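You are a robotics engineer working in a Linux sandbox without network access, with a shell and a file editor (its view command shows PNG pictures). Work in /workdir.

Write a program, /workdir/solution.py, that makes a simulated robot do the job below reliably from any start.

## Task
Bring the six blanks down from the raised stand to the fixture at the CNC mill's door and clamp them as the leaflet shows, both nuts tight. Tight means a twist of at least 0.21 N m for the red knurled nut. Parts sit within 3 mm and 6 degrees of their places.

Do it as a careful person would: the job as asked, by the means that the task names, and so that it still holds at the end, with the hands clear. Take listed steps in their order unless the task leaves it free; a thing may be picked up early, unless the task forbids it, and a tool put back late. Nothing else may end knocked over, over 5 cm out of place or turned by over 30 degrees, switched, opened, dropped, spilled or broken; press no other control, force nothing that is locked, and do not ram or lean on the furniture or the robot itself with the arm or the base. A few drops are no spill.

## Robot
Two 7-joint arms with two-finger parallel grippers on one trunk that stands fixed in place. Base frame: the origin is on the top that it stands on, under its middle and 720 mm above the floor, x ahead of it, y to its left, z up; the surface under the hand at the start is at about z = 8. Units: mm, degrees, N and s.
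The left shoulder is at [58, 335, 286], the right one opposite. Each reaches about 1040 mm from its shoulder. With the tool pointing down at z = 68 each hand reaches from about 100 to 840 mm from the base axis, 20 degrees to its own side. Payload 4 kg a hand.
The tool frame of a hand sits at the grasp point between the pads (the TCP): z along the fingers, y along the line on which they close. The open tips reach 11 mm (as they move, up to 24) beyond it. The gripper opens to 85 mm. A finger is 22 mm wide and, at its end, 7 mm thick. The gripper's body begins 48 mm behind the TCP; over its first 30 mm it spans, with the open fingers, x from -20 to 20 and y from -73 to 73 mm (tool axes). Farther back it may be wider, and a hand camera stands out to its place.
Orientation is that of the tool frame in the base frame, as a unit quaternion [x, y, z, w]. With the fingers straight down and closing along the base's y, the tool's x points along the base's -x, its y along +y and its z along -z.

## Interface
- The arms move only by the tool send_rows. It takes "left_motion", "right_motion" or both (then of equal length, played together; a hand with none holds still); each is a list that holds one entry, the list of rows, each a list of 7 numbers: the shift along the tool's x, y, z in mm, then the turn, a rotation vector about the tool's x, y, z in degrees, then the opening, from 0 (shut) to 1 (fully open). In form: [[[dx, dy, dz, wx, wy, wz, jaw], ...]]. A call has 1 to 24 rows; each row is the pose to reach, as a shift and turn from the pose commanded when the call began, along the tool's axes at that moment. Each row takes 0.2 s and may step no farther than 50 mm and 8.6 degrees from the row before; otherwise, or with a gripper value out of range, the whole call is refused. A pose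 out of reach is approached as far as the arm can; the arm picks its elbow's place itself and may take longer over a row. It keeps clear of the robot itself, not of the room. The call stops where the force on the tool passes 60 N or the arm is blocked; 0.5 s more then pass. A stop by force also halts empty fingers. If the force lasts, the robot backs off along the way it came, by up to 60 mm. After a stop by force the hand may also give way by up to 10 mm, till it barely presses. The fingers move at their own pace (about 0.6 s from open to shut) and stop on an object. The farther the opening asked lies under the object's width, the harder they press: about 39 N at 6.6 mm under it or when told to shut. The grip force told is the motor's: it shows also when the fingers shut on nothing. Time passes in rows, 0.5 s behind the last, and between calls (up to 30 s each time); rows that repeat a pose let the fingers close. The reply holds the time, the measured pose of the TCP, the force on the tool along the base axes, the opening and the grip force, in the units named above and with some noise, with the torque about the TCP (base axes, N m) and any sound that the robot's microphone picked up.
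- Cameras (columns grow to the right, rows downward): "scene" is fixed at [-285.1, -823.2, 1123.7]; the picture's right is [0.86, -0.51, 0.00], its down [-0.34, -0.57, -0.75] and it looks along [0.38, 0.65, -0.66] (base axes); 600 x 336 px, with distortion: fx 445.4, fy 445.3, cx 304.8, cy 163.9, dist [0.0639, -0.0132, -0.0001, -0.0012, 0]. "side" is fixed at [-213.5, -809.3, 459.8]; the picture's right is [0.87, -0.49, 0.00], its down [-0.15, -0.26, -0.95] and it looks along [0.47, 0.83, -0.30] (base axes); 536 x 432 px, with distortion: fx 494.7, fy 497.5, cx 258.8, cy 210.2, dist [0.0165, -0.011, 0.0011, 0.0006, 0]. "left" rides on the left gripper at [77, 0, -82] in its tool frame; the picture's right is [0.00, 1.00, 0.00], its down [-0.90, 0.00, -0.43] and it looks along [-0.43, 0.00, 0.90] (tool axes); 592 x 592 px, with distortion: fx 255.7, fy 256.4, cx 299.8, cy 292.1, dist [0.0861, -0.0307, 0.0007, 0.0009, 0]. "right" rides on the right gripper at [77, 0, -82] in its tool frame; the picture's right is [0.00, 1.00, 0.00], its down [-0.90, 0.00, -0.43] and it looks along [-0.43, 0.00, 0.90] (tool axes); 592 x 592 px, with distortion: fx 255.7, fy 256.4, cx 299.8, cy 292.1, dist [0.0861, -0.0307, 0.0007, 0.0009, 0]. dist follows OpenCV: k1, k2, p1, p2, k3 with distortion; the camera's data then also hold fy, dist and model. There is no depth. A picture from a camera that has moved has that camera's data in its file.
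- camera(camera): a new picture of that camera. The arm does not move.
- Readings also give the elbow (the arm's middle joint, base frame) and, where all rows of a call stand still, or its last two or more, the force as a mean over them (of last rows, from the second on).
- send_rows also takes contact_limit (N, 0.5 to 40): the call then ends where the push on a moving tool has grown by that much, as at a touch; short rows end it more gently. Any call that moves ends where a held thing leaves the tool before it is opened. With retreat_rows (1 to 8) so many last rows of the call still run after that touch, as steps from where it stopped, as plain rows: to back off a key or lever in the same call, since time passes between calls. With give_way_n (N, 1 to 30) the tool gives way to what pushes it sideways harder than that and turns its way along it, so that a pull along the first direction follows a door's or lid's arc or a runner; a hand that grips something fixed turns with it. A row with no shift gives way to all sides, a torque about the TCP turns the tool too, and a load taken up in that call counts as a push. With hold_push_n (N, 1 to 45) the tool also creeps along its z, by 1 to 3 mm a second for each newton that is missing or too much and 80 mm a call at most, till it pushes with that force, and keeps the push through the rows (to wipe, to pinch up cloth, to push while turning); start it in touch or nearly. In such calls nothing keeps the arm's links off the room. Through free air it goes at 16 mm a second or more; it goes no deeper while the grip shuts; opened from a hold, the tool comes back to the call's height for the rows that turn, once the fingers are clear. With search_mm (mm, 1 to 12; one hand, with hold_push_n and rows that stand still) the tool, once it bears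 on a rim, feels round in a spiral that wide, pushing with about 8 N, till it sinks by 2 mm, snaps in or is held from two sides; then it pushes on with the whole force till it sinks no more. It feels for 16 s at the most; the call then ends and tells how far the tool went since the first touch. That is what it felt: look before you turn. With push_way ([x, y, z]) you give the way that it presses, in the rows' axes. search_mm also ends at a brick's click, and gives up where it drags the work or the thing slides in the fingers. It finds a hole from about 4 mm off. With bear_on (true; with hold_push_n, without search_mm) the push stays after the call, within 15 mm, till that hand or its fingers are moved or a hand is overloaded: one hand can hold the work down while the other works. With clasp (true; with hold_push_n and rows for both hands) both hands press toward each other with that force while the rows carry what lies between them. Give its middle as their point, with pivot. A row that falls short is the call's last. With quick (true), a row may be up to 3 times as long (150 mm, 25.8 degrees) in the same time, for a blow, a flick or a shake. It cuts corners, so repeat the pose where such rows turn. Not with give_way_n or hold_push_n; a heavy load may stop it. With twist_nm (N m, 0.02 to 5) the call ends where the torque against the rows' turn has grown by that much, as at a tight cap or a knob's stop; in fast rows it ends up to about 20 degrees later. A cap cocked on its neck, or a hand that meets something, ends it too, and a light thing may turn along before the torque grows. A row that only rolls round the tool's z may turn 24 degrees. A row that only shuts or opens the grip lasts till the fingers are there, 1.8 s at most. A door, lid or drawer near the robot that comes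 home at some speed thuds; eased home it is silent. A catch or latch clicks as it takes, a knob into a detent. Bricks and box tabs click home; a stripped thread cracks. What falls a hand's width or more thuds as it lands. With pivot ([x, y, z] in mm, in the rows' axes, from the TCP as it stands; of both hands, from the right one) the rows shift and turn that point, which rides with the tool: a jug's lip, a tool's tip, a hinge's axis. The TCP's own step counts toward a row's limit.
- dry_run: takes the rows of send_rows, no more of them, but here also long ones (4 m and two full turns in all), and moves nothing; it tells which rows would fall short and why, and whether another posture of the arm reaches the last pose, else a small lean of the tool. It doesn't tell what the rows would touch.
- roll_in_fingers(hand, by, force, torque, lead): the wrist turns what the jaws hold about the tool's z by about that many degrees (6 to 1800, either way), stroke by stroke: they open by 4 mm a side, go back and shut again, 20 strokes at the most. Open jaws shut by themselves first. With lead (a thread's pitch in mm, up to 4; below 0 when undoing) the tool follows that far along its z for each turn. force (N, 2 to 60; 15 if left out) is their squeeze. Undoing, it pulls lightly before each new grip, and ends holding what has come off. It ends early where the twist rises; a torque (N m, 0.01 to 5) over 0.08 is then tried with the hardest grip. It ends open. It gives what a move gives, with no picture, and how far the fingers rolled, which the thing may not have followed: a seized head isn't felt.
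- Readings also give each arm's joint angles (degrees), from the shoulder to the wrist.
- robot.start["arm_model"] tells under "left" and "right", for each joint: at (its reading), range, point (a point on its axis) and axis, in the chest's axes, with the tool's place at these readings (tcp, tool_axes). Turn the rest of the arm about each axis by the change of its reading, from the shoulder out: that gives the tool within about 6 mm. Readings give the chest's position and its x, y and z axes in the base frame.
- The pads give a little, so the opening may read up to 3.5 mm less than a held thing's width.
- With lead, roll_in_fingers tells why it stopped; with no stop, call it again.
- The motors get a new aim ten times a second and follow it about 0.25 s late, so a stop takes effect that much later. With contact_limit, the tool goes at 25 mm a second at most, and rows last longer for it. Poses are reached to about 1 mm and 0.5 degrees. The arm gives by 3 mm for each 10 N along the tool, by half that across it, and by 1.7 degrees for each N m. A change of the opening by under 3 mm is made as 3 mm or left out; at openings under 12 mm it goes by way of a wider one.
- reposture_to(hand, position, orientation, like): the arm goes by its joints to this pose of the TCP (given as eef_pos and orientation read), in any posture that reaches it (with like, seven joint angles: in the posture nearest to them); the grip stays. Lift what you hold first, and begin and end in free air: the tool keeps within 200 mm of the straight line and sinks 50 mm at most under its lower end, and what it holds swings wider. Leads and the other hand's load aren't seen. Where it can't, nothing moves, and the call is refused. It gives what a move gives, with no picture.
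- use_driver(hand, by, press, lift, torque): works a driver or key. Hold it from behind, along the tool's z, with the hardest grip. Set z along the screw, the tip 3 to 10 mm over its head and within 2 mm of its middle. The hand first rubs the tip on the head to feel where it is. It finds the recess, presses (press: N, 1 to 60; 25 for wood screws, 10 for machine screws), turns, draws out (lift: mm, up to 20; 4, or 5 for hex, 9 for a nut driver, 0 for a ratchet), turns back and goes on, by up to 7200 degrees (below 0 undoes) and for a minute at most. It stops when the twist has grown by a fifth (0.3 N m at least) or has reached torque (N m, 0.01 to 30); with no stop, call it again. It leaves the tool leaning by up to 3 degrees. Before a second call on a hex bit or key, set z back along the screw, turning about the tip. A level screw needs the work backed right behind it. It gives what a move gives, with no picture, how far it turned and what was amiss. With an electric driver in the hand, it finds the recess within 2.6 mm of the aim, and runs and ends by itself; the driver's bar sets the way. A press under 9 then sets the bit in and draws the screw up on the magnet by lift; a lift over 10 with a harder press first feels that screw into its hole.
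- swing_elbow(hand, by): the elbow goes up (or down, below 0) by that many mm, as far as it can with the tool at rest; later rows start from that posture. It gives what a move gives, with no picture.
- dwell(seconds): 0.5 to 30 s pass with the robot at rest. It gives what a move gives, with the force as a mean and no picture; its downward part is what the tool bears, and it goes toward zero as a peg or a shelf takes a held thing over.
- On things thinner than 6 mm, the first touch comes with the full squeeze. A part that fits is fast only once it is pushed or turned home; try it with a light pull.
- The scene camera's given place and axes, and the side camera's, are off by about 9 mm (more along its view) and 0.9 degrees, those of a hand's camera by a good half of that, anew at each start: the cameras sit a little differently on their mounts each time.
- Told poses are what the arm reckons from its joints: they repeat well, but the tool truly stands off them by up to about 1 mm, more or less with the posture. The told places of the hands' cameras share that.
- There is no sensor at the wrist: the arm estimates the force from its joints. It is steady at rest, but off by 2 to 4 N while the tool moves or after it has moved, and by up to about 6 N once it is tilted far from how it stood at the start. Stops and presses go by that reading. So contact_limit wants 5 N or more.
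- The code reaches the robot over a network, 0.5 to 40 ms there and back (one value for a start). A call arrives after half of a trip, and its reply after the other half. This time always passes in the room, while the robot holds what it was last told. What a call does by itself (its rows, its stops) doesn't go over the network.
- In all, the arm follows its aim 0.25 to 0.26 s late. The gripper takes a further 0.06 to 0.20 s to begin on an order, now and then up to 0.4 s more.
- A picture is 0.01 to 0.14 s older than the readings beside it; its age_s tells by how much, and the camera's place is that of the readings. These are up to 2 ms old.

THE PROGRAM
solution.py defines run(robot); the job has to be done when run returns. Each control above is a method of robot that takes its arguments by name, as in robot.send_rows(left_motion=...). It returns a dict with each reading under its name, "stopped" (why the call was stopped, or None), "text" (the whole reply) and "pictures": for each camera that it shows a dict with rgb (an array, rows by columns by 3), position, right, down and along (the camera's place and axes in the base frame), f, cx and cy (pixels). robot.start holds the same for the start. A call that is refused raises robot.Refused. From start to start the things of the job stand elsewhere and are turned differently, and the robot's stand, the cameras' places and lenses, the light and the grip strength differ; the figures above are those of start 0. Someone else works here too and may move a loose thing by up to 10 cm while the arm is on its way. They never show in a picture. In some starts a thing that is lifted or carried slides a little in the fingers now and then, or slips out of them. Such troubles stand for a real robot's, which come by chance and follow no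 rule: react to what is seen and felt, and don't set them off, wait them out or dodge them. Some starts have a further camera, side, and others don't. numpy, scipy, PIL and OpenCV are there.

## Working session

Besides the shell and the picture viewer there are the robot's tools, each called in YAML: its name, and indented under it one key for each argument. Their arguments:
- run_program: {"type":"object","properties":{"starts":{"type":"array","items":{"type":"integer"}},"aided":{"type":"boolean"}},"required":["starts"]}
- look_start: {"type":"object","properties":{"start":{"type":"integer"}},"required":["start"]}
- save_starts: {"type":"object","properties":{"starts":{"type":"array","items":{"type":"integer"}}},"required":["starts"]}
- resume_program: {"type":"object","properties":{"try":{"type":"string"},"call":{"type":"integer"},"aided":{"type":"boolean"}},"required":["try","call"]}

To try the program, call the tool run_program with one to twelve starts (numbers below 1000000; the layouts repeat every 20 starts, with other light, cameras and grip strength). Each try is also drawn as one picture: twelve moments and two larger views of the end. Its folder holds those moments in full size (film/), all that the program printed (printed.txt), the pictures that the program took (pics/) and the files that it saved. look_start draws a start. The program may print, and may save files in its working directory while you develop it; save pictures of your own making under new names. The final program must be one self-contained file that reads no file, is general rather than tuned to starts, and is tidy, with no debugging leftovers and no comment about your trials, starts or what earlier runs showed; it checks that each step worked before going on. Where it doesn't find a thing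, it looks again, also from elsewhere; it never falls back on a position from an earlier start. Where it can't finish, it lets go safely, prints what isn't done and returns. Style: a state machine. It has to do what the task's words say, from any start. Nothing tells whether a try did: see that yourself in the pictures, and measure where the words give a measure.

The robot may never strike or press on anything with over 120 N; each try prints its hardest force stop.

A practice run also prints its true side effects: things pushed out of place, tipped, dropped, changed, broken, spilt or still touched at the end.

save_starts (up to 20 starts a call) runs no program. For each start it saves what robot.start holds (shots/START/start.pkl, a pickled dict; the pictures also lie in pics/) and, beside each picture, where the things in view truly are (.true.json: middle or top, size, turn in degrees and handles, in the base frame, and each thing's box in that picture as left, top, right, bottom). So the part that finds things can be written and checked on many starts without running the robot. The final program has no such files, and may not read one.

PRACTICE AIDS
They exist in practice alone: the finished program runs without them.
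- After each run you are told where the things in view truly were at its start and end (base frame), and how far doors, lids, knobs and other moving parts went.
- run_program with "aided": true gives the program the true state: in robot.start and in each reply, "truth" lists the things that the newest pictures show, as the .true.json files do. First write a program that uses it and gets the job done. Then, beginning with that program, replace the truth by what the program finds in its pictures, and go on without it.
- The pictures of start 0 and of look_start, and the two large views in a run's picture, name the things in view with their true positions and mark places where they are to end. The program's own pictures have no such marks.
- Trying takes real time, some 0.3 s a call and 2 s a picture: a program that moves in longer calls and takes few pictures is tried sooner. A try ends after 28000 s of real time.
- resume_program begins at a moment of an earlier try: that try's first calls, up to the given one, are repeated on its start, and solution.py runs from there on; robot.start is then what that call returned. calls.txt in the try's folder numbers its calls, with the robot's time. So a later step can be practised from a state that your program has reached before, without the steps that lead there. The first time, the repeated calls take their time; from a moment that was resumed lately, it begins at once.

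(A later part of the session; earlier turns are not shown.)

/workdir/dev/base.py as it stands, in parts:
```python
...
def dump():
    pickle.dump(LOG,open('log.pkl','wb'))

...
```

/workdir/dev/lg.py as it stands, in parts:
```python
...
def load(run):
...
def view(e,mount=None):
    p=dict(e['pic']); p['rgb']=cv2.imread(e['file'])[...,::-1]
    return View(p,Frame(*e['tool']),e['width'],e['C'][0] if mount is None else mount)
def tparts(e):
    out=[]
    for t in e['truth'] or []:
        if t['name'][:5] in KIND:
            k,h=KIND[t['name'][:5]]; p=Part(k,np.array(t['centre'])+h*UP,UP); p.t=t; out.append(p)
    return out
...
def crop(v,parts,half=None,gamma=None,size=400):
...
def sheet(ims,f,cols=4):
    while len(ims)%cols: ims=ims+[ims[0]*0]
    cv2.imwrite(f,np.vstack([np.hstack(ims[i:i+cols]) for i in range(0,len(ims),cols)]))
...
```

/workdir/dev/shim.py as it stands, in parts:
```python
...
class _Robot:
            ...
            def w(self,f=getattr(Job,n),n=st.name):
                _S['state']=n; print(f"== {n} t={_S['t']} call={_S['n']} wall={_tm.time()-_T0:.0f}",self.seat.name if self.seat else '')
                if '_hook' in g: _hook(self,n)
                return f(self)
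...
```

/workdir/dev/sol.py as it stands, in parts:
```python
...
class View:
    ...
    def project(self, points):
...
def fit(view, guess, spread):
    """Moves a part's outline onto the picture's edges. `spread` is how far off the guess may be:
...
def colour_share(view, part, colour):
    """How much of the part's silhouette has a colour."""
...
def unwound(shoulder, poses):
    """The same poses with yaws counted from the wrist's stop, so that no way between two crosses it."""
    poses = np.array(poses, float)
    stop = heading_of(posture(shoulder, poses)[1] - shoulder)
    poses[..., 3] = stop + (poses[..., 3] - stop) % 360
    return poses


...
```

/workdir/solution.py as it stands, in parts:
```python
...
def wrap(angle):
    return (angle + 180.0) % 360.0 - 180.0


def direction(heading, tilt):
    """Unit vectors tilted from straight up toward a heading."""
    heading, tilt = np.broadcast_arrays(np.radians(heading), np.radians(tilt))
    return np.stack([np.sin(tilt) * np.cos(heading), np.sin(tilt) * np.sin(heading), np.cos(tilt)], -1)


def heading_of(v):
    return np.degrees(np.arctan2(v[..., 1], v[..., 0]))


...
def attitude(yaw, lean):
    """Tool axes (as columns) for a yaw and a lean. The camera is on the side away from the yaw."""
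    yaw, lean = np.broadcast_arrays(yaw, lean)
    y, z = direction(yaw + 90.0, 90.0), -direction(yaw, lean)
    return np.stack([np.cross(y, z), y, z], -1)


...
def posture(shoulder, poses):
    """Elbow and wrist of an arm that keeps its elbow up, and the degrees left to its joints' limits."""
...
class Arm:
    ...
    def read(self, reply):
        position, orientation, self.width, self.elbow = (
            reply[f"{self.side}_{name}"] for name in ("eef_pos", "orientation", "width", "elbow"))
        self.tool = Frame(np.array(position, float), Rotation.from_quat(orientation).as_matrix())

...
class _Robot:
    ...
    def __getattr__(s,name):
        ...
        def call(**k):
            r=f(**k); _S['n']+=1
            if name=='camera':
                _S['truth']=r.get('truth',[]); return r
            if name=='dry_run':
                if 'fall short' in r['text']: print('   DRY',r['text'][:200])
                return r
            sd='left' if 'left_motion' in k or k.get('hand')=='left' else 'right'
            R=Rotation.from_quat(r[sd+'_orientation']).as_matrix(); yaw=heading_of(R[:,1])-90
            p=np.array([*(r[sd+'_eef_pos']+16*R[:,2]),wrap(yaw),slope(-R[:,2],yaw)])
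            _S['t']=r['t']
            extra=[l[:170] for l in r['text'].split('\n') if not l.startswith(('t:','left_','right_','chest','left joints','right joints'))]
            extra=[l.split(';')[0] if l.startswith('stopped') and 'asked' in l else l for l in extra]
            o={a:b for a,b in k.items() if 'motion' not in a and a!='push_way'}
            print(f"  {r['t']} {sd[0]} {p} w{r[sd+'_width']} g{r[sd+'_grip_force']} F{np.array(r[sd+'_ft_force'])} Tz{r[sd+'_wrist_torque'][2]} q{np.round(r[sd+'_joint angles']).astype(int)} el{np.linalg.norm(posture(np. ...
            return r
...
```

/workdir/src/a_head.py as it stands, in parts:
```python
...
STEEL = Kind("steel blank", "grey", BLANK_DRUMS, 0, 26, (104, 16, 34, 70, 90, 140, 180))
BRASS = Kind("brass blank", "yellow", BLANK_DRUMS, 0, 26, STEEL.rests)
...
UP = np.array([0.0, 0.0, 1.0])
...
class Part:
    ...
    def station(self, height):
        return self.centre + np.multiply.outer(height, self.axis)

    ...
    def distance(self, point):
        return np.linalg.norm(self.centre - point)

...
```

```bash
cd /workdir; grep -n "el[0-9][0-9][0-9]" runs/010_start23/printed.txt | head -8 | cut -c1-260; grep -n -B8 -m1 "el[0-9][0-9][0-9]" runs/010_start23/printed.txt | cut -c1-260; echo; grep -n -B6 -A6 -m1 "el[2-9][0-9][0-9]" runs/010_start30/printed.txt | cut -c1-260; for s in 21 22 24 25 27 28 29 30 31 32 33; do echo -n "$s: "; grep -o " el[0-9]*" runs/010_start$s/printed.txt | sed 's/ el//' | sort -n | tail -5 | tr '\n' ' '; echo; done
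```

```text
16:  23.4 l [ 98.9 820.  289.5 150.1  -0. ] w85.2 g0.1 F[ 1.6 -0.9  0.8] Tz-0.13 q[-57  31  50  75 -23  85 134] el100  
129:  130.6 l [194.6 252.7 179.8 -85.1  25.1] w25.7 g26.7 F[-0.8  1.2 -1.2] Tz-0.1 q[-84 -83 -45 130 -33 100 -43] el534  
130:  131.4 l [194.6 252.7 180.  -85.1  25.2] w25.7 g26.6 F[-0.8  1.2 -1.2] Tz-0.11 q[-84 -83 -45 130 -33 100 -43] el535 {'hand': 'left', 'by': 369.4161869679442} ['left hand out of reach, approached as far as the arm can: row 1']
134:  133.2 l [193.4 251.8 113.1 -84.7  24.9] w25.7 g26.8 F[-1.1  1.2 -1.8] Tz-0.12 q[-87 -95 -47 136 -42 104 -38] el557  
135:  134.1 l [193.4 251.8 107.9 -85.   25. ] w25.7 g26.9 F[ 0.  -0.1 -1.1] Tz0.01 q[-88 -97 -46 136 -42 105 -36] el563  
136:  136.2 l [194.6 251.8  89.  -85.1  25.1] w25.7 g26.6 F[-1.7  1.3  1.5] Tz-0.08 q[ -89 -101  -46  138  -45  108  -36] el568 {'contact_limit': 12} 
138:  137.1 l [194.6 251.7  87.7 -85.2  25. ] w31.2 g0.1 F[-1.7  0.4  1.9] Tz-0.12 q[ -89 -101  -47  138  -45  108  -35] el567  
139:  138.7 l [193.8 251.6 147.9 -85.1  24.9] w31.2 g0.0 F[-0.7  0.3 -0.8] Tz-0.03 q[-87 -90 -43 133 -37 103 -38] el556  
8-  PIC 2
9-  12.2 l [ 200.3  528.8  230.  -170.     0. ] w85.2 g0.1 F[0.2 0.5 0.1] Tz0.0 q[-37  -5  17 123   2  62  43] el17  
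10-  PIC 3
11-  15.4 l [211.  479.8 200.3 110.   20.4] w85.2 g0.1 F[-0.7  0.   1.6] Tz-0.04 q[-34   5  36 125 -17  68 149] el16  
12-  PIC 4
13-  17.7 l [218.8 379.2 189.   65.   24.8] w85.2 g0.0 F[0.3 0.  0.5] Tz-0.11 q[-20   7  20 128 -13  69 163] el10  
14-  PIC 5
15-  CAL [-1.14, 5.34, 4.4, -0.07, -0.05, 0.11] [211.86, 348.92, -0.02] -0.03
16:  23.4 l [ 98.9 820.  289.5 150.1  -0. ] w85.2 g0.1 F[ 1.6 -0.9  0.8] Tz-0.13 q[-57  31  50  75 -23  85 134] el100  

123-== GRIP t=119.5 call=97 wall=288 brass blank 1
124-  120.7 l [275.3 693.8 167.5 179.9  25.2] w44.5 g0.1 F[1.5 0.6 1.4] Tz0.01 q[-73  20   7 114 -38  48 106] el8  
125-  123.5 l [ 275.2  693.8  121.8 -180.    24.7] w44.5 g0.0 F[1.2 1.3 0.9] Tz-0.11 q[-74  25   5 117 -43  40 112] el6 {'contact_limit': 12} 
126-  124.9 l [274.9 693.8 121.9 180.   24.5] w25.9 g28.8 F[0.  1.5 1.8] Tz-0.16 q[-74  25   5 117 -42  41 112] el7  
127-  126.6 l [ 275.   693.3  182.3 -179.9   25.1] w25.9 g28.7 F[ 0.9  0.  -3.1] Tz0.11 q[-72  19   8 113 -36  50 103] el8  
128-== CARRY t=126.6 call=101 wall=297 brass blank 1
129:  131.5 l [197.2 253.2 178.6 -84.7  24.4] w25.9 g28.8 F[ 1.8  1.2 -1.2] Tz0.22 q[ -62  -40  -80  130  -17   68 -100] el278  
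130-  134.4 l [197.3 253.3 178.9 -84.8  24.5] w25.9 g29.0 F[ 0.8  0.  -1.2] Tz0.06 q[ -88   -9 -133  130   10   63 -146] el56 {'hand': 'left', 'by': 99.70615229723114} 
131-== LOWER t=134.4 call=104 wall=311 brass blank 1
132-  PIC 23
133-  HELD was [ 0.4  0.  16.1] 24.5 now [ 0.4  0.  16.1] 24.5 same brass[197.3 253.8 179. ] tilt0@-117 m0.91 <brass err[ 0.3 -1.2  1. ] t2> 
134-  136.2 l [196.  252.1 113.  -84.8  24.5] w25.9 g28.9 F[ 0.6  1.4 -0.7] Tz0.02 q[ -95  -20 -136  136    4   47 -140] el91  
135-  137.1 l [196.1 253.1 106.7 -84.8  24.7] w25.9 g28.8 F[-0.4  0.6 -1. ] Tz-0.12 q[ -96  -22 -137  136    3   46 -138] el94  
21: 106 119 197 288 324 
22: 137 140 140 142 154 
24: 141 142 170 226 322 
25: 135 139 241 295 322 
27: 196 276 314 394 396 
28: 125 182 242 278 363 
29: 121 154 227 292 323 
30: 157 180 186 278 447 
31: 195 314 323 323 372 
32: 176 255 414 575 578 
33: 415 471 481 548 552 
```

```bash
cd /workdir; cat > dev/x_rep.py <<'EOF'

def angles(side,shoulder,poses):
    poses=np.array(poses,float)
    axes = attitude(poses[..., 3], poses[..., 4])
    elbow,wrist,_=posture(shoulder,poses)
    h=heading_of(wrist-shoulder); o=direction(h,90.)
    q2=np.degrees(np.arctan2((elbow-shoulder)@o,(elbow-shoulder)[2])); q24=np.degrees(np.arctan2((wrist-elbow)@o,(wrist-elbow)[2]))
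    R=Rotation.from_euler('ZY',[h,q24],degrees=True).inv()*Rotation.from_matrix(axes)
    a,b,c=R.as_euler('ZYZ',degrees=True); s=1 if side=='left' else -1
    return np.array([-s*h,q2,0,q24-q2,s*a,b,wrap(s*(c-180))])
def run(robot):
    np.set_printoptions(suppress=True, precision=1, linewidth=220)
    arm=Arm(robot,'left'); t=[0]
    def show(r,n):
        arm.read(r); arm.aim=arm.tool
        print(n,'dt %.1f'%(r['t']-t[0]),arm.pose,np.array(r[arm.side+'_joint angles']),r['stopped'],[l[:200] for l in r['text'].split('\n') if not l.startswith(('t:','left_','right_','chest','left joints','right joints'))]); t[0]=r['t']
    def rep(p):
        p=np.array(p,float); ax=attitude(p[3],p[4]); q=angles(arm.side,arm.shoulder,p)
        try: show(robot.reposture_to(hand=arm.side,position=(p[:3]-16*ax[:,2]).tolist(),orientation=Rotation.from_matrix(ax).as_quat().tolist(),like=q.tolist()),f'rep {p} {q}')
        except robot.Refused as e: print('refused',p,e)
    rep((240,600,300,0,0))
    rep((240,600,300,0,0))
    rep((240,600,250,-170,0))
    rep((220,480,200,110,20))
    show(robot.swing_elbow(hand='left',by=-80),'swing')
    rep(arm.pose)
    rep((100,820,290,150,0))
    rep((204,693,200,170,20))
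    rep((240,300,200,275,20))
    rep((240,300,170,275,20))
    rep((240,300,170,200,0))
    rep((-60,760,290,200,0))
    arm=Arm(robot,'right')
    rep((280,-240,300,-60,0))
    rep((213,280,200,-60,0))
    rep((213,280,200,-200,0))
    rep((50,0,200,-60,20))
EOF
cat src/[a-y]_*.py dev/x_rep.py > solution.py
```

```text
(no output)
```

run_program:
  starts: [23]
  aided: true

```text
start 23: the program ran to its end; ended at 82 s after 16 calls; force stops 0; side effects: mill door was changed; picture: runs/011_start23/film.png
truly, at the start (base frame, mm): steel flange blank middle [204.0, 693.0, 111.0], turned -90.0 degrees; steel flange blank middle [204.0, 557.0, 111.0], turned -90.0 degrees; steel flange blank middle [276.0, 625.0, 111.0], turned -90.0 degrees; brass flange blank middle [204.0, 625.0, 111.0], turned -90.0 degrees; brass flange blank middle [276.0, 693.0, 111.0], turned -90.0 degrees; brass flange blank middle [276.0, 557.0, 111.0], turned -90.0 degrees; bell clamp middle [262.0, 184.0, 20.0], turned 23.0 degrees; bell clamp middle [151.0, 14.0, 20.0], turned -156.0 degrees; red knurled nut middle [79.0, 165.0, 10.0], turned 52.0 degrees; red knurled nut middle [153.0, 104.0, 10.0], turned -88.0 degrees; leaflet middle [461.0, -185.0, 133.0], turned -102.0 degrees; bench mill door middle [408.0, 648.0, 229.0], slid to 305.0 (shut 0.0, open 305.0)
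truly, at the end (base frame, mm): steel flange blank middle [204.0, 693.0, 111.0], turned -90.0 degrees; steel flange blank middle [204.0, 557.0, 111.0], turned -90.0 degrees; steel flange blank middle [276.0, 625.0, 111.0], turned -90.0 degrees; brass flange blank middle [204.0, 625.0, 111.0], turned -90.0 degrees; brass flange blank middle [276.0, 693.0, 111.0], turned -90.0 degrees; brass flange blank middle [276.0, 557.0, 111.0], turned -90.0 degrees; bell clamp middle [262.0, 184.0, 20.0], turned 23.0 degrees; bell clamp middle [151.0, 14.0, 20.0], turned -156.0 degrees; red knurled nut middle [79.0, 165.0, 10.0], turned 52.0 degrees; red knurled nut middle [153.0, 104.0, 10.0], turned -88.0 degrees
truly, parts that move: bench mill door slides from 0 (shut) to 305 (open) mm: 305 at the start, 145.7 to 305 on the way, 199.7 at the end
 []
rep [240. 600. 300.   0.   0.] [ -56.3    2.7    0.   102.2    0.    75.1 -123.7] dt 0.8 [240.3 599.7 299.9 359.9  -0. ] [ -54.     2.8    2.7  102.1   -0.2   75.2 -123.1] None []
rep [ 240.  600.  250. -170.    0.] [-56.3   5.1   0.  109.2  -0.   65.7  46.3] dt 9.2 [239.7 600.3 249.9 190.1  -0.1] [-58.4   5.2  -2.1 109.1   0.4  65.7  46. ] None []
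rep [220. 480. 200. 110.  20.] [-64.4   5.2   0.  124.  -15.5  65.9 142.7] dt 5.5 [219.7 479.7 199.9 109.9  20.1] [-68.2   5.6  -3.9 123.8 -15.   65.9 142.2] None []
swing dt 4.2 [220.2 480.3 200.2 109.9  20. ] [-127.8   37.4  -94.3  122.5   19.3   66.3   92.5] None []
rep [220.2 480.3 200.2 109.9  20. ] [-64.3   5.2   0.  123.9 -15.5  65.9 142.7] dt 5.0 [220.1 479.8 200.4 109.9  20.2] [-66.    5.5  -1.3 123.8 -15.4  66.1 142.9] None []
rep [100. 820. 290. 150.   0.] [-85.3  25.4   0.   73.8   0.   80.8 115.3] dt 2.9 [ 99.7 820.5 289.9 150.    0.1] [-84.6  25.5   1.6  73.6  -0.8  80.8 116.1] None []
rep [204. 693. 200. 170.  20.] [-84.9  17.4   0.  107.7 -23.5  58.8 107.9] dt 2.2 [204.1 693.1 200.1 170.1  19.8] [-86.2  17.4  -1.7 107.7 -22.8  58.4 107.1] None []
rep [240. 300. 200. 275.  20.] [  36.7   -0.9    0.   130.5   16.4   64.9 -140.5] dt 13.1 [240.8 299.6 199.6 274.8  19.8] [  15.3   -0.3  -20.6  129.9   16.5   64.4 -139.7] None []
rep [240. 300. 170. 275.  20.] [  36.7    2.9    0.   134.1   17.6   57.9 -143. ] dt 1.6 [240.5 299.6 170.  274.8  19.9] [  32.7    3.    -3.7  133.9   17.9   57.7 -142.7] None []
rep [240. 300. 170. 200.   0.] [  9.5  -7.4   0.  138.7   0.   48.8 -29.5] dt 6.4 [239.5 299.5 170.3 200.    0. ] [  9.   -7.4  -0.1 138.7   0.   48.7 -29.2] None []
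rep [-60. 760. 290. 200.   0.] [-105.6   19.2    0.    83.2    0.    77.6   85.6] dt 6.5 [-60.7 760.1 289.5 200.    0.2] [-103.9   19.4    3.    83.    -1.2   77.7   86.9] None []
rep [ 280. -240.  300.  -60.    0.] [ 22.2  -9.4   0.  113.2  -0.   76.1  97.8] dt 2.5 [ 279.9 -240.   299.9  300.1   -0.1] [ 23.1  -9.5   0.8 113.4   0.3  75.8  97.7] None []
rep [213. 280. 200. -60.   0.] [75.9 48.6  0.  48.4  0.  83.  44.1] dt 3.6 [212.8 280.1 199.8 300.2  -0.1] [74.7 49.1 -3.1 47.7  2.4 83.4 43.2] None []
rep [ 213.  280.  200. -200.    0.] [ 75.9  48.6   0.   48.4  -0.   83.  -95.9] dt 7.7 [213.  279.9 200.  160.   -0.1] [ 76.6  48.6   2.1  48.4  -1.7  82.9 -95. ] None []
rep [ 50.   0. 200. -60.  20.] [ 79.   -0.7   0.  130.3 -21.9  37.1  57. ] dt 8.4 [ 50.6   0.3 200.1 299.9  20. ] [ 76.5  -0.6  -2.2 130.2 -21.7  36.9  57.1] None []
```

```bash
cd /workdir/dev; cat > k2.py <<'EOF'
from sol import *
import re,glob,sys
np.set_printoptions(suppress=True,precision=0,linewidth=200)
SH={'l':np.array([60,330,286.]),'r':np.array([60,-330,286.])}
def moves(f):
    st=''
    for l in open(f):
        if l.startswith('=='): st=l.split()[1]
        m=re.match(r'  ([\d.]+) ([lr]) \[(.*?)\].* q\[(.*?)\] el(\d+)(.*)',l)
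        if m: yield dict(t=float(m[1]),s=m[2],p=np.array(m[3].split(),float),q=np.array(m[4].split(),float),el=int(m[5]),x=m[6],st=st)
if __name__=='__main__':
  for f in sorted(glob.glob(f'../runs/{sys.argv[1]}*/printed.txt')):
    last={}
    for e in moves(f):
        b=last.get(e['s']); last[e['s']]=e
        if b and e['el']-b['el']>120:
            pa,pb=unwound(SH[e['s']],[b['p'],e['p']]); w=posture(SH[e['s']],np.linspace(pa,pb,20))[1]-SH[e['s']]
            print(f[-14:-12],e['st'][:5],e['s'],pa,pb,b['q'],e['q'],b['el'],e['el'],'rmin %.0f'%np.hypot(w[:,0],w[:,1]).min())
EOF
python3 k2.py 010 | sed 's/\. */ /g; s/  */ /g'
```

```text
21 CARRY l [274 693 182 180 25 ] [196 253 179 275 25 ] [-69 19 12 113 -38 51 105 ] [-63 -42 -80 129 -18 69 -98 ] 16 288 rmin 88
21 APPRO l [241 251 167 290 25 ] [ 97 819 291 150 0 ] [ 36 14 -8 124 14 66 -162 ] [ 59 -66 66 75 70 118 66 ] 18 324 rmin 97
22 APPRO l [205 692 190 200 25 ] [204 693 182 300 25 ] [-72 11 17 122 -39 44 97 ] [ 5 24 72 122 -4 36 -54 ] 16 142 rmin 253
22 FINIS r [ 235 -110 250 330 0 ] [ 279 -240 300 300 -0 ] [114 -4 60 117 4 65 95 ] [ 96 -22 51 115 17 80 70 ] 26 154 rmin 237
23 CARRY l [203 623 182 170 25 ] [195 253 180 275 25 ] [-73 13 19 122 -35 57 124 ] [-84 -83 -45 130 -33 100 -43 ] 20 534 rmin 41
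24 CARRY l [276 593 182 160 25 ] [195 153 180 230 25 ] [ 73 -15 146 122 -22 50 108 ] [-40 -34 -90 125 -11 59 -93 ] 42 226 rmin 44
24 APPRO l [143 92 167 230 25 ] [101 820 291 110 -0 ] [ -63 -20 -141 118 7 62 -133 ] [-117 65 -113 72 71 117 106 ] 83 322 rmin 28
25 CARRY l [275 643 182 170 25 ] [196 203 179 265 25 ] [-66 16 13 117 -37 53 113 ] [-58 -44 -83 124 -21 72 -96 ] 16 295 rmin 68
25 APPRO l [228 192 168 280 20 ] [101 821 289 150 0 ] [ -96 -16 -136 122 1 62 -141 ] [-117 66 -113 72 71 117 65 ] 79 322 rmin 85
25 APPRO r [218 250 200 265 25 ] [140 92 74 320 25 ] [ 44 35 -44 92 33 39 -14 ] [ 20 52 -64 116 44 32 34 ] 119 241 rmin 382
27 CARRY l [276 643 182 170 25 ] [194 204 181 240 25 ] [-68 16 11 117 -36 53 112 ] [-48 -58 -66 130 -29 72 -61 ] 12 394 rmin 52
27 APPRO l [236 196 167 285 20 ] [209 512 247 198 5 ] [ 41 13 -10 122 11 64 -163 ] [ 57 -52 49 126 40 90 -37 ] 20 396 rmin 123
27 APPRO r [218 251 200 265 25 ] [ 94 91 73 340 25 ] [ 43 36 -45 92 34 40 -14 ] [ 25 59 -70 111 45 44 47 ] 126 276 rmin 409
28 CARRY l [274 695 183 180 25 ] [195 255 180 275 25 ] [-74 19 5 112 -35 50 102 ] [ -61 -40 -79 130 -16 68 -100 ] 4 278 rmin 90
28 APPRO l [275 567 196 270 25 ] [277 557 182 110 25 ] [-10 1 15 132 35 41 -91 ] [ 66 -64 80 110 39 82 74 ] 4 363 rmin 181
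28 CARRY r [378 163 94 170 50 ] [211 282 182 295 50 ] [ 102 57 35 87 29 47 -112 ] [ 20 57 -66 99 30 17 34 ] 116 242 rmin 357
29 CARRY l [276 693 182 180 25 ] [194 253 180 275 25 ] [-69 18 11 113 -37 50 104 ] [-62 -42 -78 129 -18 70 -97 ] 15 292 rmin 89
29 APPRO l [240 250 166 290 25 ] [ 98 819 291 150 -0 ] [ 36 14 -7 124 14 65 -162 ] [ 59 -66 66 75 70 117 66 ] 16 323 rmin 97
30 CARRY l [275 693 182 180 25 ] [197 253 179 275 24 ] [-72 19 8 113 -36 50 103 ] [ -62 -40 -80 130 -17 68 -100 ] 8 278 rmin 91
30 CHECK l [254 337 234 182 11 ] [229 410 200 80 25 ] [ 34 -25 21 135 14 59 -22 ] [ 79 -70 61 126 33 89 65 ] 111 447 rmin 125
31 CALIB l [218 280 190 65 25 ] [ 99 820 290 150 0 ] [ 12 0 32 135 -19 65 146 ] [-50 36 68 75 -33 90 143 ] 3 151 rmin 220
31 CARRY l [275 592 182 160 25 ] [195 153 180 230 25 ] [-66 13 11 121 -34 54 119 ] [-44 -56 -72 125 -30 71 -62 ] 9 372 rmin 42
31 APPRO l [143 91 167 230 25 ] [ 98 820 290 110 -0 ] [ -60 -22 -138 118 6 62 -132 ] [-118 66 -113 72 71 117 106 ] 94 323 rmin 30
31 APPRO l [100 821 287 150 0 ] [220 351 305 184 17 ] [-90 26 -8 73 3 81 113 ] [-86 -42 -15 127 -26 88 70 ] 21 314 rmin 68
31 APPRO l [172 115 186 240 25 ] [ 98 820 290 150 0 ] [ 52 19 -38 117 24 73 -163 ] [ 59 -66 66 75 70 118 66 ] 74 323 rmin 8
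31 APPRO r [184 200 208 249 0 ] [ 213 -115 75 330 20 ] [ 74 36 -5 72 3 72 -10 ] [ -5 35 -51 132 14 32 96 ] 17 157 rmin 295
32 CARRY l [274 593 182 160 25 ] [195 153 181 220 25 ] [-62 13 16 121 -36 55 121 ] [-42 -62 -64 128 -35 73 -46 ] 17 414 rmin 38
32 APPRO l [134 102 168 220 25 ] [276 463 194 110 25 ] [ -58 -17 -142 122 12 59 -132 ] [ -80 97 -148 120 50 117 12 ] 73 578 rmin 19
32 APPRO r [218 199 199 265 25 ] [191 26 75 320 25 ] [ 54 24 -21 102 5 31 10 ] [ 13 42 -51 121 14 27 73 ] 51 176 rmin 358
33 CARRY l [274 693 182 180 25 ] [196 254 182 275 25 ] [-63 19 19 113 -40 52 108 ] [-62 -42 -78 129 -18 69 -97 ] 30 289 rmin 89
33 CHECK l [253 337 235 182 11 ] [228 411 200 80 25 ] [ 39 -26 24 135 15 60 -25 ] [ 82 -73 58 126 35 93 60 ] 127 471 rmin 124
33 APPRO l [100 820 289 150 0 ] [331 143 97 230 30 ] [ 72 -28 147 75 15 81 106 ] [ -77 -47 -112 121 -21 41 -76 ] 60 236 rmin 91
33 CHECK l [214 204 189 270 31 ] [241 319 242 173 13 ] [ -90 -18 -141 120 9 70 -145 ] [ -75 50 -145 135 38 85 -75 ] 77 415 rmin 97
33 CHECK l [241 319 242 173 13 ] [227 411 200 80 25 ] [ -75 50 -145 135 38 85 -75 ] [ -81 89 -137 123 39 108 37 ] 415 552 rmin 104
```

```bash
cd /workdir/dev; cat t6.py | head -40; python3 - <<'EOF'
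import json,glob,numpy as np
for s in range(20):
    T={}
    for f in glob.glob(f'../shots/{s}/pics/*.true.json'):
        d=json.load(open(f)); d=d if isinstance(d,list) else d.get('things',d)
        for t in d: T[(t['name'],tuple(t.get('centre',t.get('top',[]))))]=t
    off=min(k[1][1] for k in T if 'blank' in k[0])-457
    for k,t in T.items():
        if not any(w in k[0] for w in('blank','clamp','nut','door')): print(s,off,k[0],np.array(k[1])-(213,250+off,0),{a:b for a,b in t.items() if a not in('name','centre','box')})
    print('    ',[(k[0][:3],int(k[1][0]-213),int(k[1][1]-250-off)) for k in T if 'clamp' in k[0] or 'nut' in k[0]])
EOF
```

```text
from t2 import *
SH={'left':np.array([60,330,286.]),'right':np.array([60,-330,286.])}
def alltruth(s):
    o={}
    for c in ('left','right','scene','side'):
        try:
            for t in json.load(open(f'/workdir/shots/{s}/pics/000_{c}.true.json'))['things']: o[t['name'],tuple(t['centre'])]=t
        except FileNotFoundError: pass
    return list(o.values())
def world(s):
    Fy=truth(s)[0]['centre'][1]-343
    c=Cell(Frame.level(213,Fy,0,0),SH.values()); c.surfaces.append(((-43,168,0),(97,378,100)))
    return c,[Part(k,p,UP) for k,p,t in parts(alltruth(s))]
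def table(R,pt,lifts,leans=range(-30,41,10)):
    for l in leans:
        P=np.array([[*pt,y,l] for y in range(-180,180,10)],float)
        s=R.strain(P,lifts); print(f'{l:4d}',''.join('.' if np.isinf(x) else str(min(9,int(x*4))) for x in s))
if __name__=='__main__':
    c,P=world(16); print(len(P))
    for p in [(220,390,190,55,25),(204,693,185,100,25),(204,693,122,100,25),(195,383,88,75,25),(220,480,200,110,20)]:
        print(p,posture(SH['left'],np.array(p,float))[2])
    for s in (16,0):
        c,P=world(s)
        R=Reach(SH['left'],c.solids(rods_of(P)),38)
        for q in pocket_centres(c.fixture):
            t=time.time(); print('pocket',q); table(R,q+22*UP,(0,45,90),(10,20,25,30,35)); 
        R=Reach(SH['left'],c.solids(rods_of(P)),46)
        for p in P[:6]:
            print('pick',p.centre); table(R,p.centre,(0,30,60),(20,25,30))
        R=Reach(SH['right'],c.solids(rods_of(P)),38)
        for q in STUDS.values():
            print('stud'); table(R,c.fixture.out([*q,128]),(0,),range(-30,41,10))
    t=time.time(); R=Reach(SH['left'],c.solids(rods_of(P),46),38)
    print(R.route(*unwound(SH['left'],[[204,593,182,100,25],[195,285,179,35,25]])),time.time()-t)
    for s in range(20):
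        c,P=world(s); d=load(s)
        for side,goal in (('right',(280,-240,300,-60,0)),('left',(240,c.fixture.origin[1]+270,320,0,0))):
            t=time.time(); R=Reach(SH[side],c.solids([],46),85); st=np.array([*(d[side+'_eef_pos']-16*UP),0,0])
            print(s,side,st,R.clearance(st[None]),posture(SH[side],st)[2].round(),np.round(R.route(*unwound(SH[side],[st,goal]))).tolist(),round(time.time()-t,2))
     [('bel', -61, -162), ('bel', 74, -163), ('red', -148, -161), ('red', 86, -402)]
1 100.0 leaflet [ 265. -524.  133.] {'size': [420.0, 193.0, 265.0], 'yaw': -98.0, 'tilt': 0, 'foot_top_z': [0.0, 265.0]}
     [('bel', 93, -293), ('bel', -19, -336), ('red', -34, -158), ('red', -220, -236)]
2 100.0 leaflet [ 284. -530.  133.] {'size': [420.0, 193.0, 265.0], 'yaw': -100.0, 'tilt': 0, 'foot_top_z': [0.0, 265.0]}
     [('bel', 31, -244), ('bel', 170, -230), ('red', 19, -160), ('red', -76, -305)]
3 100.0 leaflet [ 248. -535.  133.] {'size': [420.0, 193.0, 265.0], 'yaw': -102.0, 'tilt': 0, 'foot_top_z': [0.0, 265.0]}
     [('bel', 49, -166), ('bel', -62, -336), ('red', -134, -185), ('red', -60, -246)]
     [('bel', 7, -188), ('bel', -48, -356), ('red', -57, -211), ('red', -46, -270)]
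     [('bel', 148, -193), ('bel', -13, -341), ('red', 34, -221), ('red', -73, -208)]
6 100.0 leaflet [ 270. -535.  133.] {'size': [420.0, 193.0, 265.0], 'yaw': -103.0, 'tilt': 0, 'foot_top_z': [0.0, 265.0]}
     [('bel', 165, -169), ('bel', 14, -257), ('red', -197, -114), ('red', -131, -203)]
     [('bel', 151, -207), ('bel', 53, -289), ('red', -8, -157), ('red', -121, -208)]
8 100.0 leaflet [ 255. -539.  133.] {'size': [420.0, 193.0, 265.0], 'yaw': -102.0, 'tilt': 0, 'foot_top_z': [0.0, 265.0]}
     [('bel', 166, -188), ('bel', 69, -284), ('red', 58, -177), ('red', -28, -235)]
     [('bel', -44, -321), ('bel', 166, -342), ('red', -49, -189), ('red', -189, -267)]
10 100.0 leaflet [ 339. -519.  133.] {'size': [420.0, 193.0, 265.0], 'yaw': -96.0, 'tilt': 0, 'foot_top_z': [0.0, 265.0]}
     [('bel', -33, -177), ('bel', 61, -210), ('red', -199, -94), ('red', -145, -122)]
     [('bel', -29, -218), ('bel', -57, -333), ('red', -188, -87), ('red', 1, -365)]
     [('bel', -82, -165), ('bel', 74, -384), ('red', -23, -223), ('red', -24, -295)]
13 100.0 leaflet [ 307. -527.  133.] {'size': [420.0, 193.0, 265.0], 'yaw': -101.0, 'tilt': 0, 'foot_top_z': [0.0, 265.0]}
     [('bel', 118, -207), ('bel', -50, -333), ('red', 3, -188), ('red', -142, -157)]
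14 100.0 leaflet [ 319. -532.  133.] {'size': [420.0, 193.0, 265.0], 'yaw': -103.0, 'tilt': 0, 'foot_top_z': [0.0, 265.0]}
     [('bel', 40, -184), ('bel', 106, -297), ('red', -42, -155), ('red', 127, -156)]
15 100.0 leaflet [ 294. -511.  133.] {'size': [420.0, 193.0, 265.0], 'yaw': -89.0, 'tilt': 0, 'foot_top_z': [0.0, 265.0]}
     [('bel', 166, -162), ('bel', -66, -221), ('red', -78, -157), ('red', -82, -329)]
16 100.0 leaflet [ 296. -535.  133.] {'size': [420.0, 193.0, 265.0], 'yaw': -103.0, 'tilt': 0, 'foot_top_z': [0.0, 265.0]}
     [('bel', 29, -188), ('bel', 104, -267), ('red', -46, -184), ('red', 19, -375)]
17 100.0 leaflet [ 285. -519.  133.] {'size': [420.0, 193.0, 265.0], 'yaw': -97.0, 'tilt': 0, 'foot_top_z': [0.0, 265.0]}
     [('bel', 74, -183), ('bel', 42, -311), ('red', -210, -226), ('red', 8, -156)]
18 100.0 leaflet [ 252. -532.  133.] {'size': [420.0, 193.0, 265.0], 'yaw': -100.0, 'tilt': 0, 'foot_top_z': [0.0, 265.0]}
     [('bel', 95, -164), ('bel', 130, -263), ('red', -52, -174), ('red', 46, -338)]
19 50.0 leaflet [ 250. -526.  133.] {'size': [420.0, 193.0, 265.0], 'yaw': -103.0, 'tilt': 0, 'foot_top_z': [0.0, 265.0]}
     [('bel', 84, -220), ('bel', 22, -369), ('red', -180, -153), ('red', -2, -238)]
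```

View /workdir/runs/010_start29/film.png

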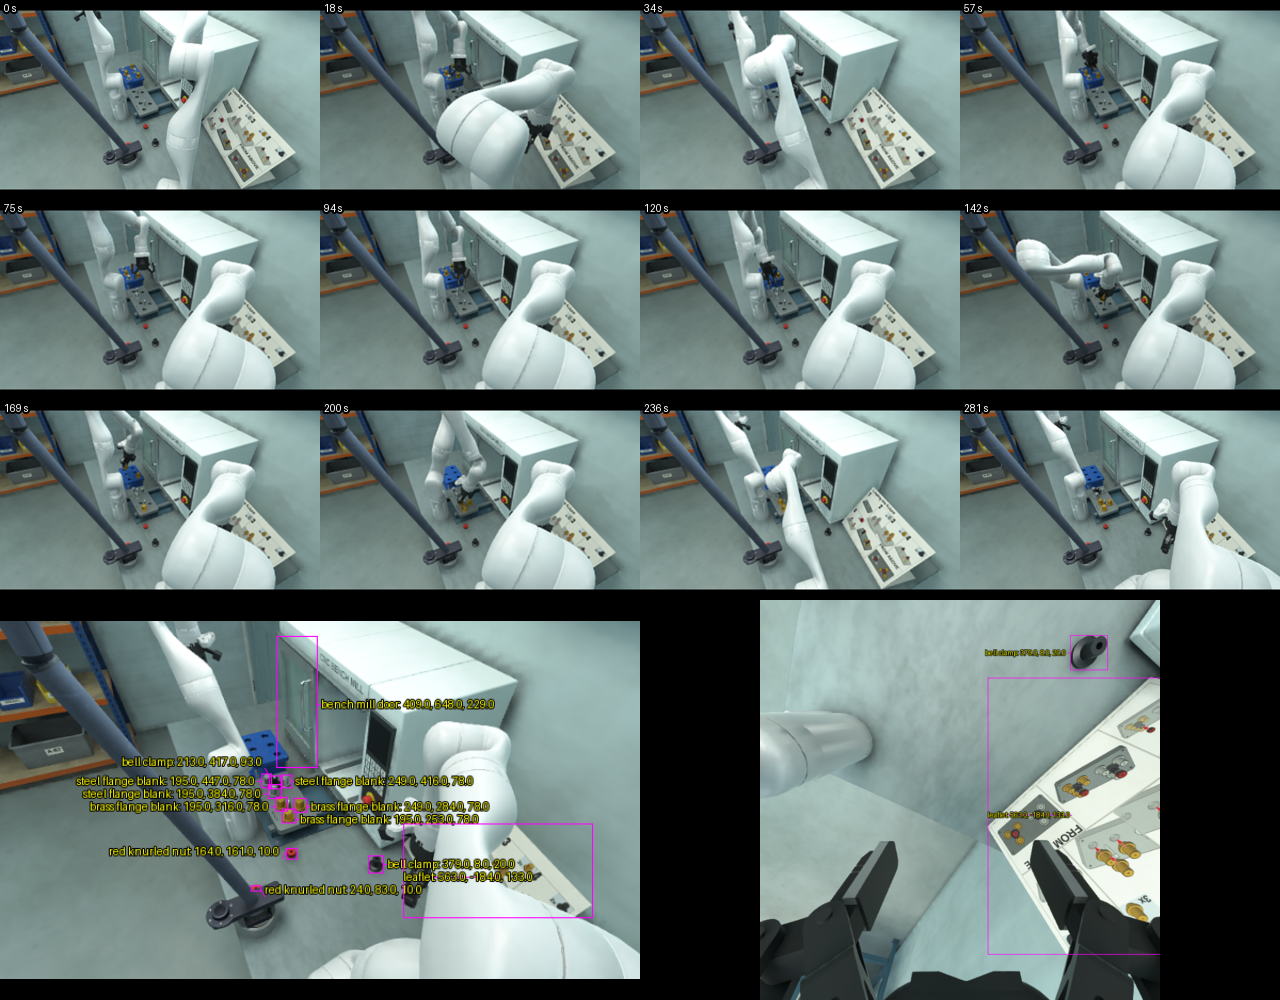

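```bash
cd /workdir; for s in 28 33 22; do echo "--- $s"; grep -B3 "not as it was" runs/010_start$s/printed.txt | cut -c1-420 | head -8; done; for s in 21 24 25 28 30 33; do grep "== FINISH" runs/010_start$s/printed.txt; done
```

```text
--- 28
  179.0 l [275.1 567.4 196.3 -89.6  25. ] w44.4 g0.0 F[0.8 0.  0.1] Tz0.05 q[-10   1  15 132  35  41 -90] el4  
  PIC 30
  FOUND 0.3s brass[276.7 557.3 122. ] tilt0@-123 m0.86 <brass err[ 0.7  0.3 -0. ] t0>
APPROACH: the brass blank is not as it was last seen
--- 33
  762.9 r [ 71.  191.5  74.8 -19.6  20. ] w48.0 g0.0 F[ 0.9 -0.4 -0.3] Tz0.08 q[ 54  48 -38  93  11  43  72] el128  
  PIC 55
  FOUND 0.3s knurl[ 63.2 164.5  15. ] tilt0@136 m0.89 <red k err[13.2 33.5 -0. ] t0>
APPROACH: the knurled nut is not as it was last seen
--- 22
  99.6 l [204.  692.8 182.1 109.8  24.8] w44.3 g0.0 F[-0.3 -1.5 -1.1] Tz0.02 q[-76  33   4  87 -14  82 155] el4  
  PIC 20
  FOUND 0.4s brass[204.1 692.7 122. ] tilt0@-71 m0.91 <steel err[ 0.1 -0.3 -0. ] t0> | brass[276.4 692.9 122. ] tilt0@-122 m0.83 <brass err[ 0.4 -0.1 -0. ] t0>
APPROACH: the steel blank is not as it was last seen
--
  105.0 l [203.8 693.4 181.9 160.3  25.3] w43.9 g0.1 F[-0.5 -0.9 -1.1] Tz0.11 q[-80  23  12 106 -32  64 128] el19  
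  PIC 22
  FOUND 0.4s brass[204.  692.9 122. ] tilt0@-42 m0.97 <steel err[ 0.  -0.1 -0. ] t0> | brass[276.6 693.2 122. ] tilt0@-117 m0.90 <brass err[ 0.6  0.2 -0. ] t0> | brass[273.3 566.1 134. ] tilt0@-148 m0.54 <brass err[-2.7  9.1 12. ] t0>
== FINISH t=1412.2 call=632 wall=2766 
== FINISH t=762.2 call=393 wall=1458 
== FINISH t=713.2 call=352 wall=1351 
== FINISH t=869.8 call=440 wall=1820 
== FINISH t=1199.8 call=524 wall=2531 
== FINISH t=966.0 call=464 wall=1910 
```

```bash
cd /workdir/dev; cat > c1.py <<'EOF'
from lg import *
import sys
def mask_of(view,part,drums=None,shrink=1.5):
    mask = np.zeros(view.rgb.shape[:2], np.uint8)
    turn = Rotation.align_vectors(part.axis, UP)[0]
    ring = turn.apply(direction(np.arange(0, 360, 20), 90.0))
    for r, *ends in drums or part.kind.drums:
        pixels = view.project((part.station(np.array(ends))[:, None] + (r - shrink) * ring).reshape(-1, 3))
        cv2.fillConvexPoly(mask, cv2.convexHull(np.rint(pixels).astype(np.int32)), 1)
    return (mask > 0) & view.open_area
rows=[];ims=[]
for d in sorted(glob.glob('../runs/010_*')):
    L=load(d.split('/')[-1])
    for i,e in enumerate(L):
        T=[p for p in tparts(e) if p.kind in (STEEL,BRASS) and p.t['tilt']<2]
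        if not T or e['state'] not in('CALIBRATE','APPROACH','SEARCH') or e['t']>200: continue
        v=view(e)
        for p in T:
            if p.centre[2]<110 or np.linalg.norm((p.centre-v.eye.origin)[:2])>.7*v.eye.origin[2]: continue
            q=fit(v,p,(5,5,.1,.05))
            if q.match<.52: continue
            m=mask_of(v,q,((13,0,12),)); 
            if not m.any(): continue
            c=v.rgb[m]+4; y=(np.minimum(c[:,0],c[:,1])-c[:,2])/c.max(1); y2=(c[:,0]-c[:,2])/c.max(1)
            rows.append((int(d[-2:]),i,p.kind is BRASS,colour_share(v,q,'yellow'),np.median(y),np.percentile(y,75),np.median(y2),q.distance(v.eye.origin),q.match))
            q.hide=1; ims.append(crop(v,[q],size=150))
R=np.array(rows); pickle.dump((R,ims),open('c1.pkl','wb'))
for b in (0,1):
    r=R[R[:,2]==b]; print(b,len(r)); print(np.percentile(r[:,3:7],[0,1,5,50,95,99,100],axis=0))
s=np.flatnonzero(R[:,2]==0); b=np.flatnonzero(R[:,2]==1)
s=s[np.argsort(-R[s,3])[:8]]; b=b[np.argsort(R[b,3])[:16]]
print(R[s]); print(R[b]); sheet([ims[i] for i in [*s,*b]],'../v/c1.png',8)
EOF
python3 c1.py
```

```text
0 194
[[ 0.   -0.43 -0.34 -0.43]
 [ 0.   -0.31 -0.18 -0.31]
 [ 0.   -0.16 -0.11 -0.16]
 [ 0.   -0.01  0.   -0.01]
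 [ 0.17  0.08  0.09  0.11]
 [ 0.23  0.09  0.1   0.14]
 [ 0.27  0.09  0.1   0.15]]
1 285
[[ 0.22 -0.    0.    0.  ]
 [ 0.25  0.    0.02  0.  ]
 [ 0.44  0.04  0.06  0.05]
 [ 1.    0.49  0.5   0.61]
 [ 1.    0.55  0.56  0.71]
 [ 1.    0.57  0.58  0.74]
 [ 1.    0.58  0.59  0.8 ]]
[[ 22.     5.     0.     0.27   0.09   0.1    0.11 224.5    0.86]
 [ 22.     5.     0.     0.23  -0.34  -0.34  -0.34 272.07   0.75]
 [ 22.    30.     0.     0.23   0.09   0.1    0.12 271.55   0.78]
 [ 22.    20.     0.     0.22   0.08   0.09   0.15 176.26   0.91]
 [ 22.    26.     0.     0.22   0.08   0.09   0.14 176.68   0.92]
 [ 22.    22.     0.     0.21   0.08   0.09   0.14 176.15   0.97]
 [ 22.    24.     0.     0.21   0.08   0.09   0.1  175.68   0.95]
 [ 22.    28.     0.     0.2    0.08   0.08   0.1  221.44   0.87]]
[[ 29.    22.     1.     0.22   0.     0.     0.   189.52   0.89]
 [ 30.    10.     1.     0.24   0.     0.02   0.   190.52   0.97]
 [ 30.    18.     1.     0.25   0.     0.03   0.   187.45   0.97]
 [ 29.    10.     1.     0.25   0.     0.01   0.   190.35   0.94]
 [ 22.    12.     1.     0.26   0.     0.03   0.   178.53   0.94]
 [ 27.    18.     1.     0.35  -0.     0.02   0.01 182.39   0.74]
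 [ 24.    18.     1.     0.35   0.     0.03   0.   199.91   0.87]
 [ 27.    10.     1.     0.36   0.     0.03   0.01 182.68   0.84]
 [ 31.    14.     1.     0.36   0.02   0.05   0.05 179.09   0.87]
 [ 21.    18.     1.     0.37   0.03   0.06   0.04 182.1    0.76]
 [ 31.    18.     1.     0.39   0.02   0.04   0.05 180.37   0.84]
 [ 23.    18.     1.     0.4    0.     0.02   0.   182.76   0.9 ]
 [ 25.    10.     1.     0.41   0.     0.03   0.   182.81   0.89]
 [ 24.    14.     1.     0.43   0.04   0.07   0.04 191.02   0.86]
 [ 32.    14.     1.     0.44   0.04   0.07   0.06 182.37   0.85]
 [ 21.    10.     1.     0.45   0.06   0.09   0.07 180.1    0.81]]
```

View /workdir/v/c1.png

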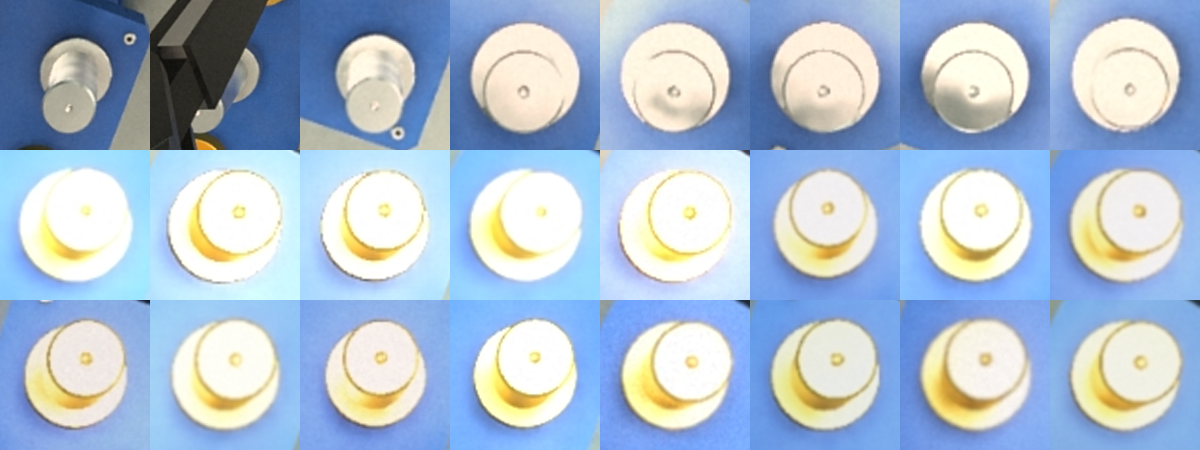

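```bash
cd /workdir/dev; cat > c2.py <<'EOF'
from lg import *
def mask_of(view,part,drums=None,shrink=1.5):
    mask = np.zeros(view.rgb.shape[:2], np.uint8)
    turn = Rotation.align_vectors(part.axis, UP)[0]
    ring = turn.apply(direction(np.arange(0, 360, 20), 90.0))
    for r, *ends in drums or part.kind.drums:
        pixels = view.project((part.station(np.array(ends))[:, None] + (r - shrink) * ring).reshape(-1, 3))
        cv2.fillConvexPoly(mask, cv2.convexHull(np.rint(pixels).astype(np.int32)), 1)
    return (mask > 0) & view.open_area
rows=[];ims=[]
for d in sorted(glob.glob('../runs/010_*')+glob.glob('../runs/009_*')):
    L=load(d.split('/')[-1])
    for i,e in enumerate(L):
        if i in(5,7):
            v=view(e); n=np.median(v.rgb[v.open_area],0); print(d[-2:],e['side'],n,(n/n[1]-1).round(2),v.rgb.max((0,1)))
        T=[p for p in tparts(e) if p.kind in (STEEL,BRASS) and p.t['tilt']<2]
        if not T or e['state'] not in('CALIBRATE','APPROACH','SEARCH','CHECK') or e['t']>200: continue
        v=view(e)
        for p in T:
            if np.linalg.norm((p.centre-v.eye.origin)[:2])>.8*v.eye.origin[2]: continue
            q=fit(v,p,(5,5,.1,.05))
            if q.match<.52: continue
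            m=mask_of(v,q); 
            if not m.any(): continue
            c=v.rgb[m]+4; y=(np.minimum(c[:,0],c[:,1])-c[:,2])/c.max(1)
            ok=c[:,2]<max(170,np.percentile(c[:,2],10))
            rows.append((int(d[-2:]),i,p.kind is BRASS,np.median(y[ok]),np.percentile(y,95),ok.mean(),p.centre[2],q.distance(v.eye.origin),q.match))
            q.hide=1; ims.append(crop(v,[q],size=150))
R=np.array(rows)
for b in (0,1):
    r=R[R[:,2]==b]; print(b,len(r)); print(np.percentile(r[:,3:6],[0,1,5,50,95,99,100],axis=0).T)
s=np.flatnonzero(R[:,2]==0); b=np.flatnonzero(R[:,2]==1)
s=s[np.argsort(-R[s,3])[:8]]; b=b[np.argsort(R[b,3])[:8]]
print(R[s]); print(R[b]); sheet([ims[i] for i in [*s,*b]],'../v/c1.png',8)
EOF
python3 c2.py
```

```text
20 left [166. 188. 186.] [-0.12  0.   -0.01] [255. 255. 255.]
20 right [155. 166. 159.] [-0.07  0.   -0.04] [255. 255. 251.]
26 left [153. 175. 174.] [-0.13  0.   -0.01] [253. 255. 255.]
26 right [151. 172. 171.] [-0.12  0.   -0.01] [255. 255. 255.]
21 left [157. 175. 160.] [-0.1   0.   -0.09] [236. 236. 228.]
21 right [164. 182. 172.] [-0.1   0.   -0.05] [255. 255. 255.]
22 left [168. 165. 148.] [ 0.02  0.   -0.1 ] [255. 255. 244.]
22 right [138. 156. 150.] [-0.12  0.   -0.04] [249. 244. 241.]
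23 left [176. 202. 196.] [-0.13  0.   -0.03] [255. 255. 255.]
23 right [157. 170. 160.] [-0.08  0.   -0.06] [255. 255. 255.]
24 left [174. 204. 205.] [-0.15  0.    0.  ] [255. 255. 255.]
24 right [149. 172. 169.] [-0.13  0.   -0.02] [240. 239. 236.]
25 left [164. 181. 181.] [-0.09  0.    0.  ] [252. 255. 255.]
25 right [158. 175. 173.] [-0.1   0.   -0.01] [254. 251. 249.]
27 left [153. 171. 171.] [-0.11  0.    0.  ] [255. 255. 255.]
27 right [151. 168. 164.] [-0.1   0.   -0.02] [254. 252. 252.]
28 left [165. 190. 185.] [-0.13  0.   -0.03] [254. 255. 255.]
28 right [168. 187. 184.] [-0.1   0.   -0.02] [255. 255. 255.]
29 left [170. 202. 203.] [-0.16  0.    0.  ] [255. 255. 255.]
29 right [133. 163. 169.] [-0.18  0.    0.04] [238. 255. 255.]
30 left [159. 177. 163.] [-0.1   0.   -0.08] [255. 255. 255.]
30 right [135. 150. 142.] [-0.1   0.   -0.05] [229. 229. 229.]
31 left [145. 159. 162.] [-0.09  0.    0.02] [246. 241. 239.]
31 right [152. 174. 185.] [-0.13  0.    0.06] [249. 255. 255.]
32 left [156. 172. 169.] [-0.09  0.   -0.02] [255. 255. 255.]
32 right [146. 163. 159.] [-0.1   0.   -0.02] [255. 255. 255.]
33 left [127. 146. 171.] [-0.13  0.    0.17] [255. 245. 255.]
33 left [168. 194. 189.] [-0.13  0.   -0.03] [255. 255. 255.]
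0 598
[[-0.59 -0.46 -0.27 -0.09  0.08  0.11  0.11]
 [-0.15 -0.1  -0.07  0.    0.1   0.11  0.12]
 [ 0.07  0.09  0.09  0.1   0.61  0.8   0.95]]
1 481
[[0.29 0.35 0.38 0.49 0.54 0.56 0.57]
 [0.29 0.4  0.44 0.54 0.58 0.6  0.62]
 [0.1  0.13 0.2  1.   1.   1.   1.  ]]
[[ 22.    16.     0.     0.11   0.12   0.1   89.   250.45   0.81]
 [ 22.    32.     0.     0.11   0.11   0.1   89.   287.3    0.8 ]
 [ 22.    30.     0.     0.11   0.11   0.12  89.   332.65   0.86]
 [ 22.    19.     0.     0.11   0.11   0.1   89.   212.44   0.79]
 [ 22.    31.     0.     0.11   0.11   0.1   89.   292.83   0.83]
 [ 22.    30.     0.     0.11   0.11   0.1   89.   312.64   0.86]
 [ 22.    33.     0.     0.11   0.11   0.09  89.   272.27   0.8 ]
 [ 22.    18.     0.     0.1    0.1    0.1   89.   175.42   0.87]]
[[ 31.    29.     1.     0.29   0.29   0.1   89.   211.05   0.8 ]
 [ 32.    30.     1.     0.3    0.43   0.28  89.   197.59   0.91]
 [ 22.    20.     1.     0.33   0.38   0.13 122.   178.04   0.97]
 [ 27.    18.     1.     0.34   0.4    0.16 122.   182.39   0.74]
 [ 24.    10.     1.     0.34   0.48   0.93 122.   180.05   0.87]
 [ 31.    14.     1.     0.35   0.41   0.21 122.   179.09   0.87]
 [ 22.    22.     1.     0.35   0.41   0.19 122.   183.95   0.85]
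 [ 27.    10.     1.     0.35   0.42   0.21 122.   182.68   0.84]]
```

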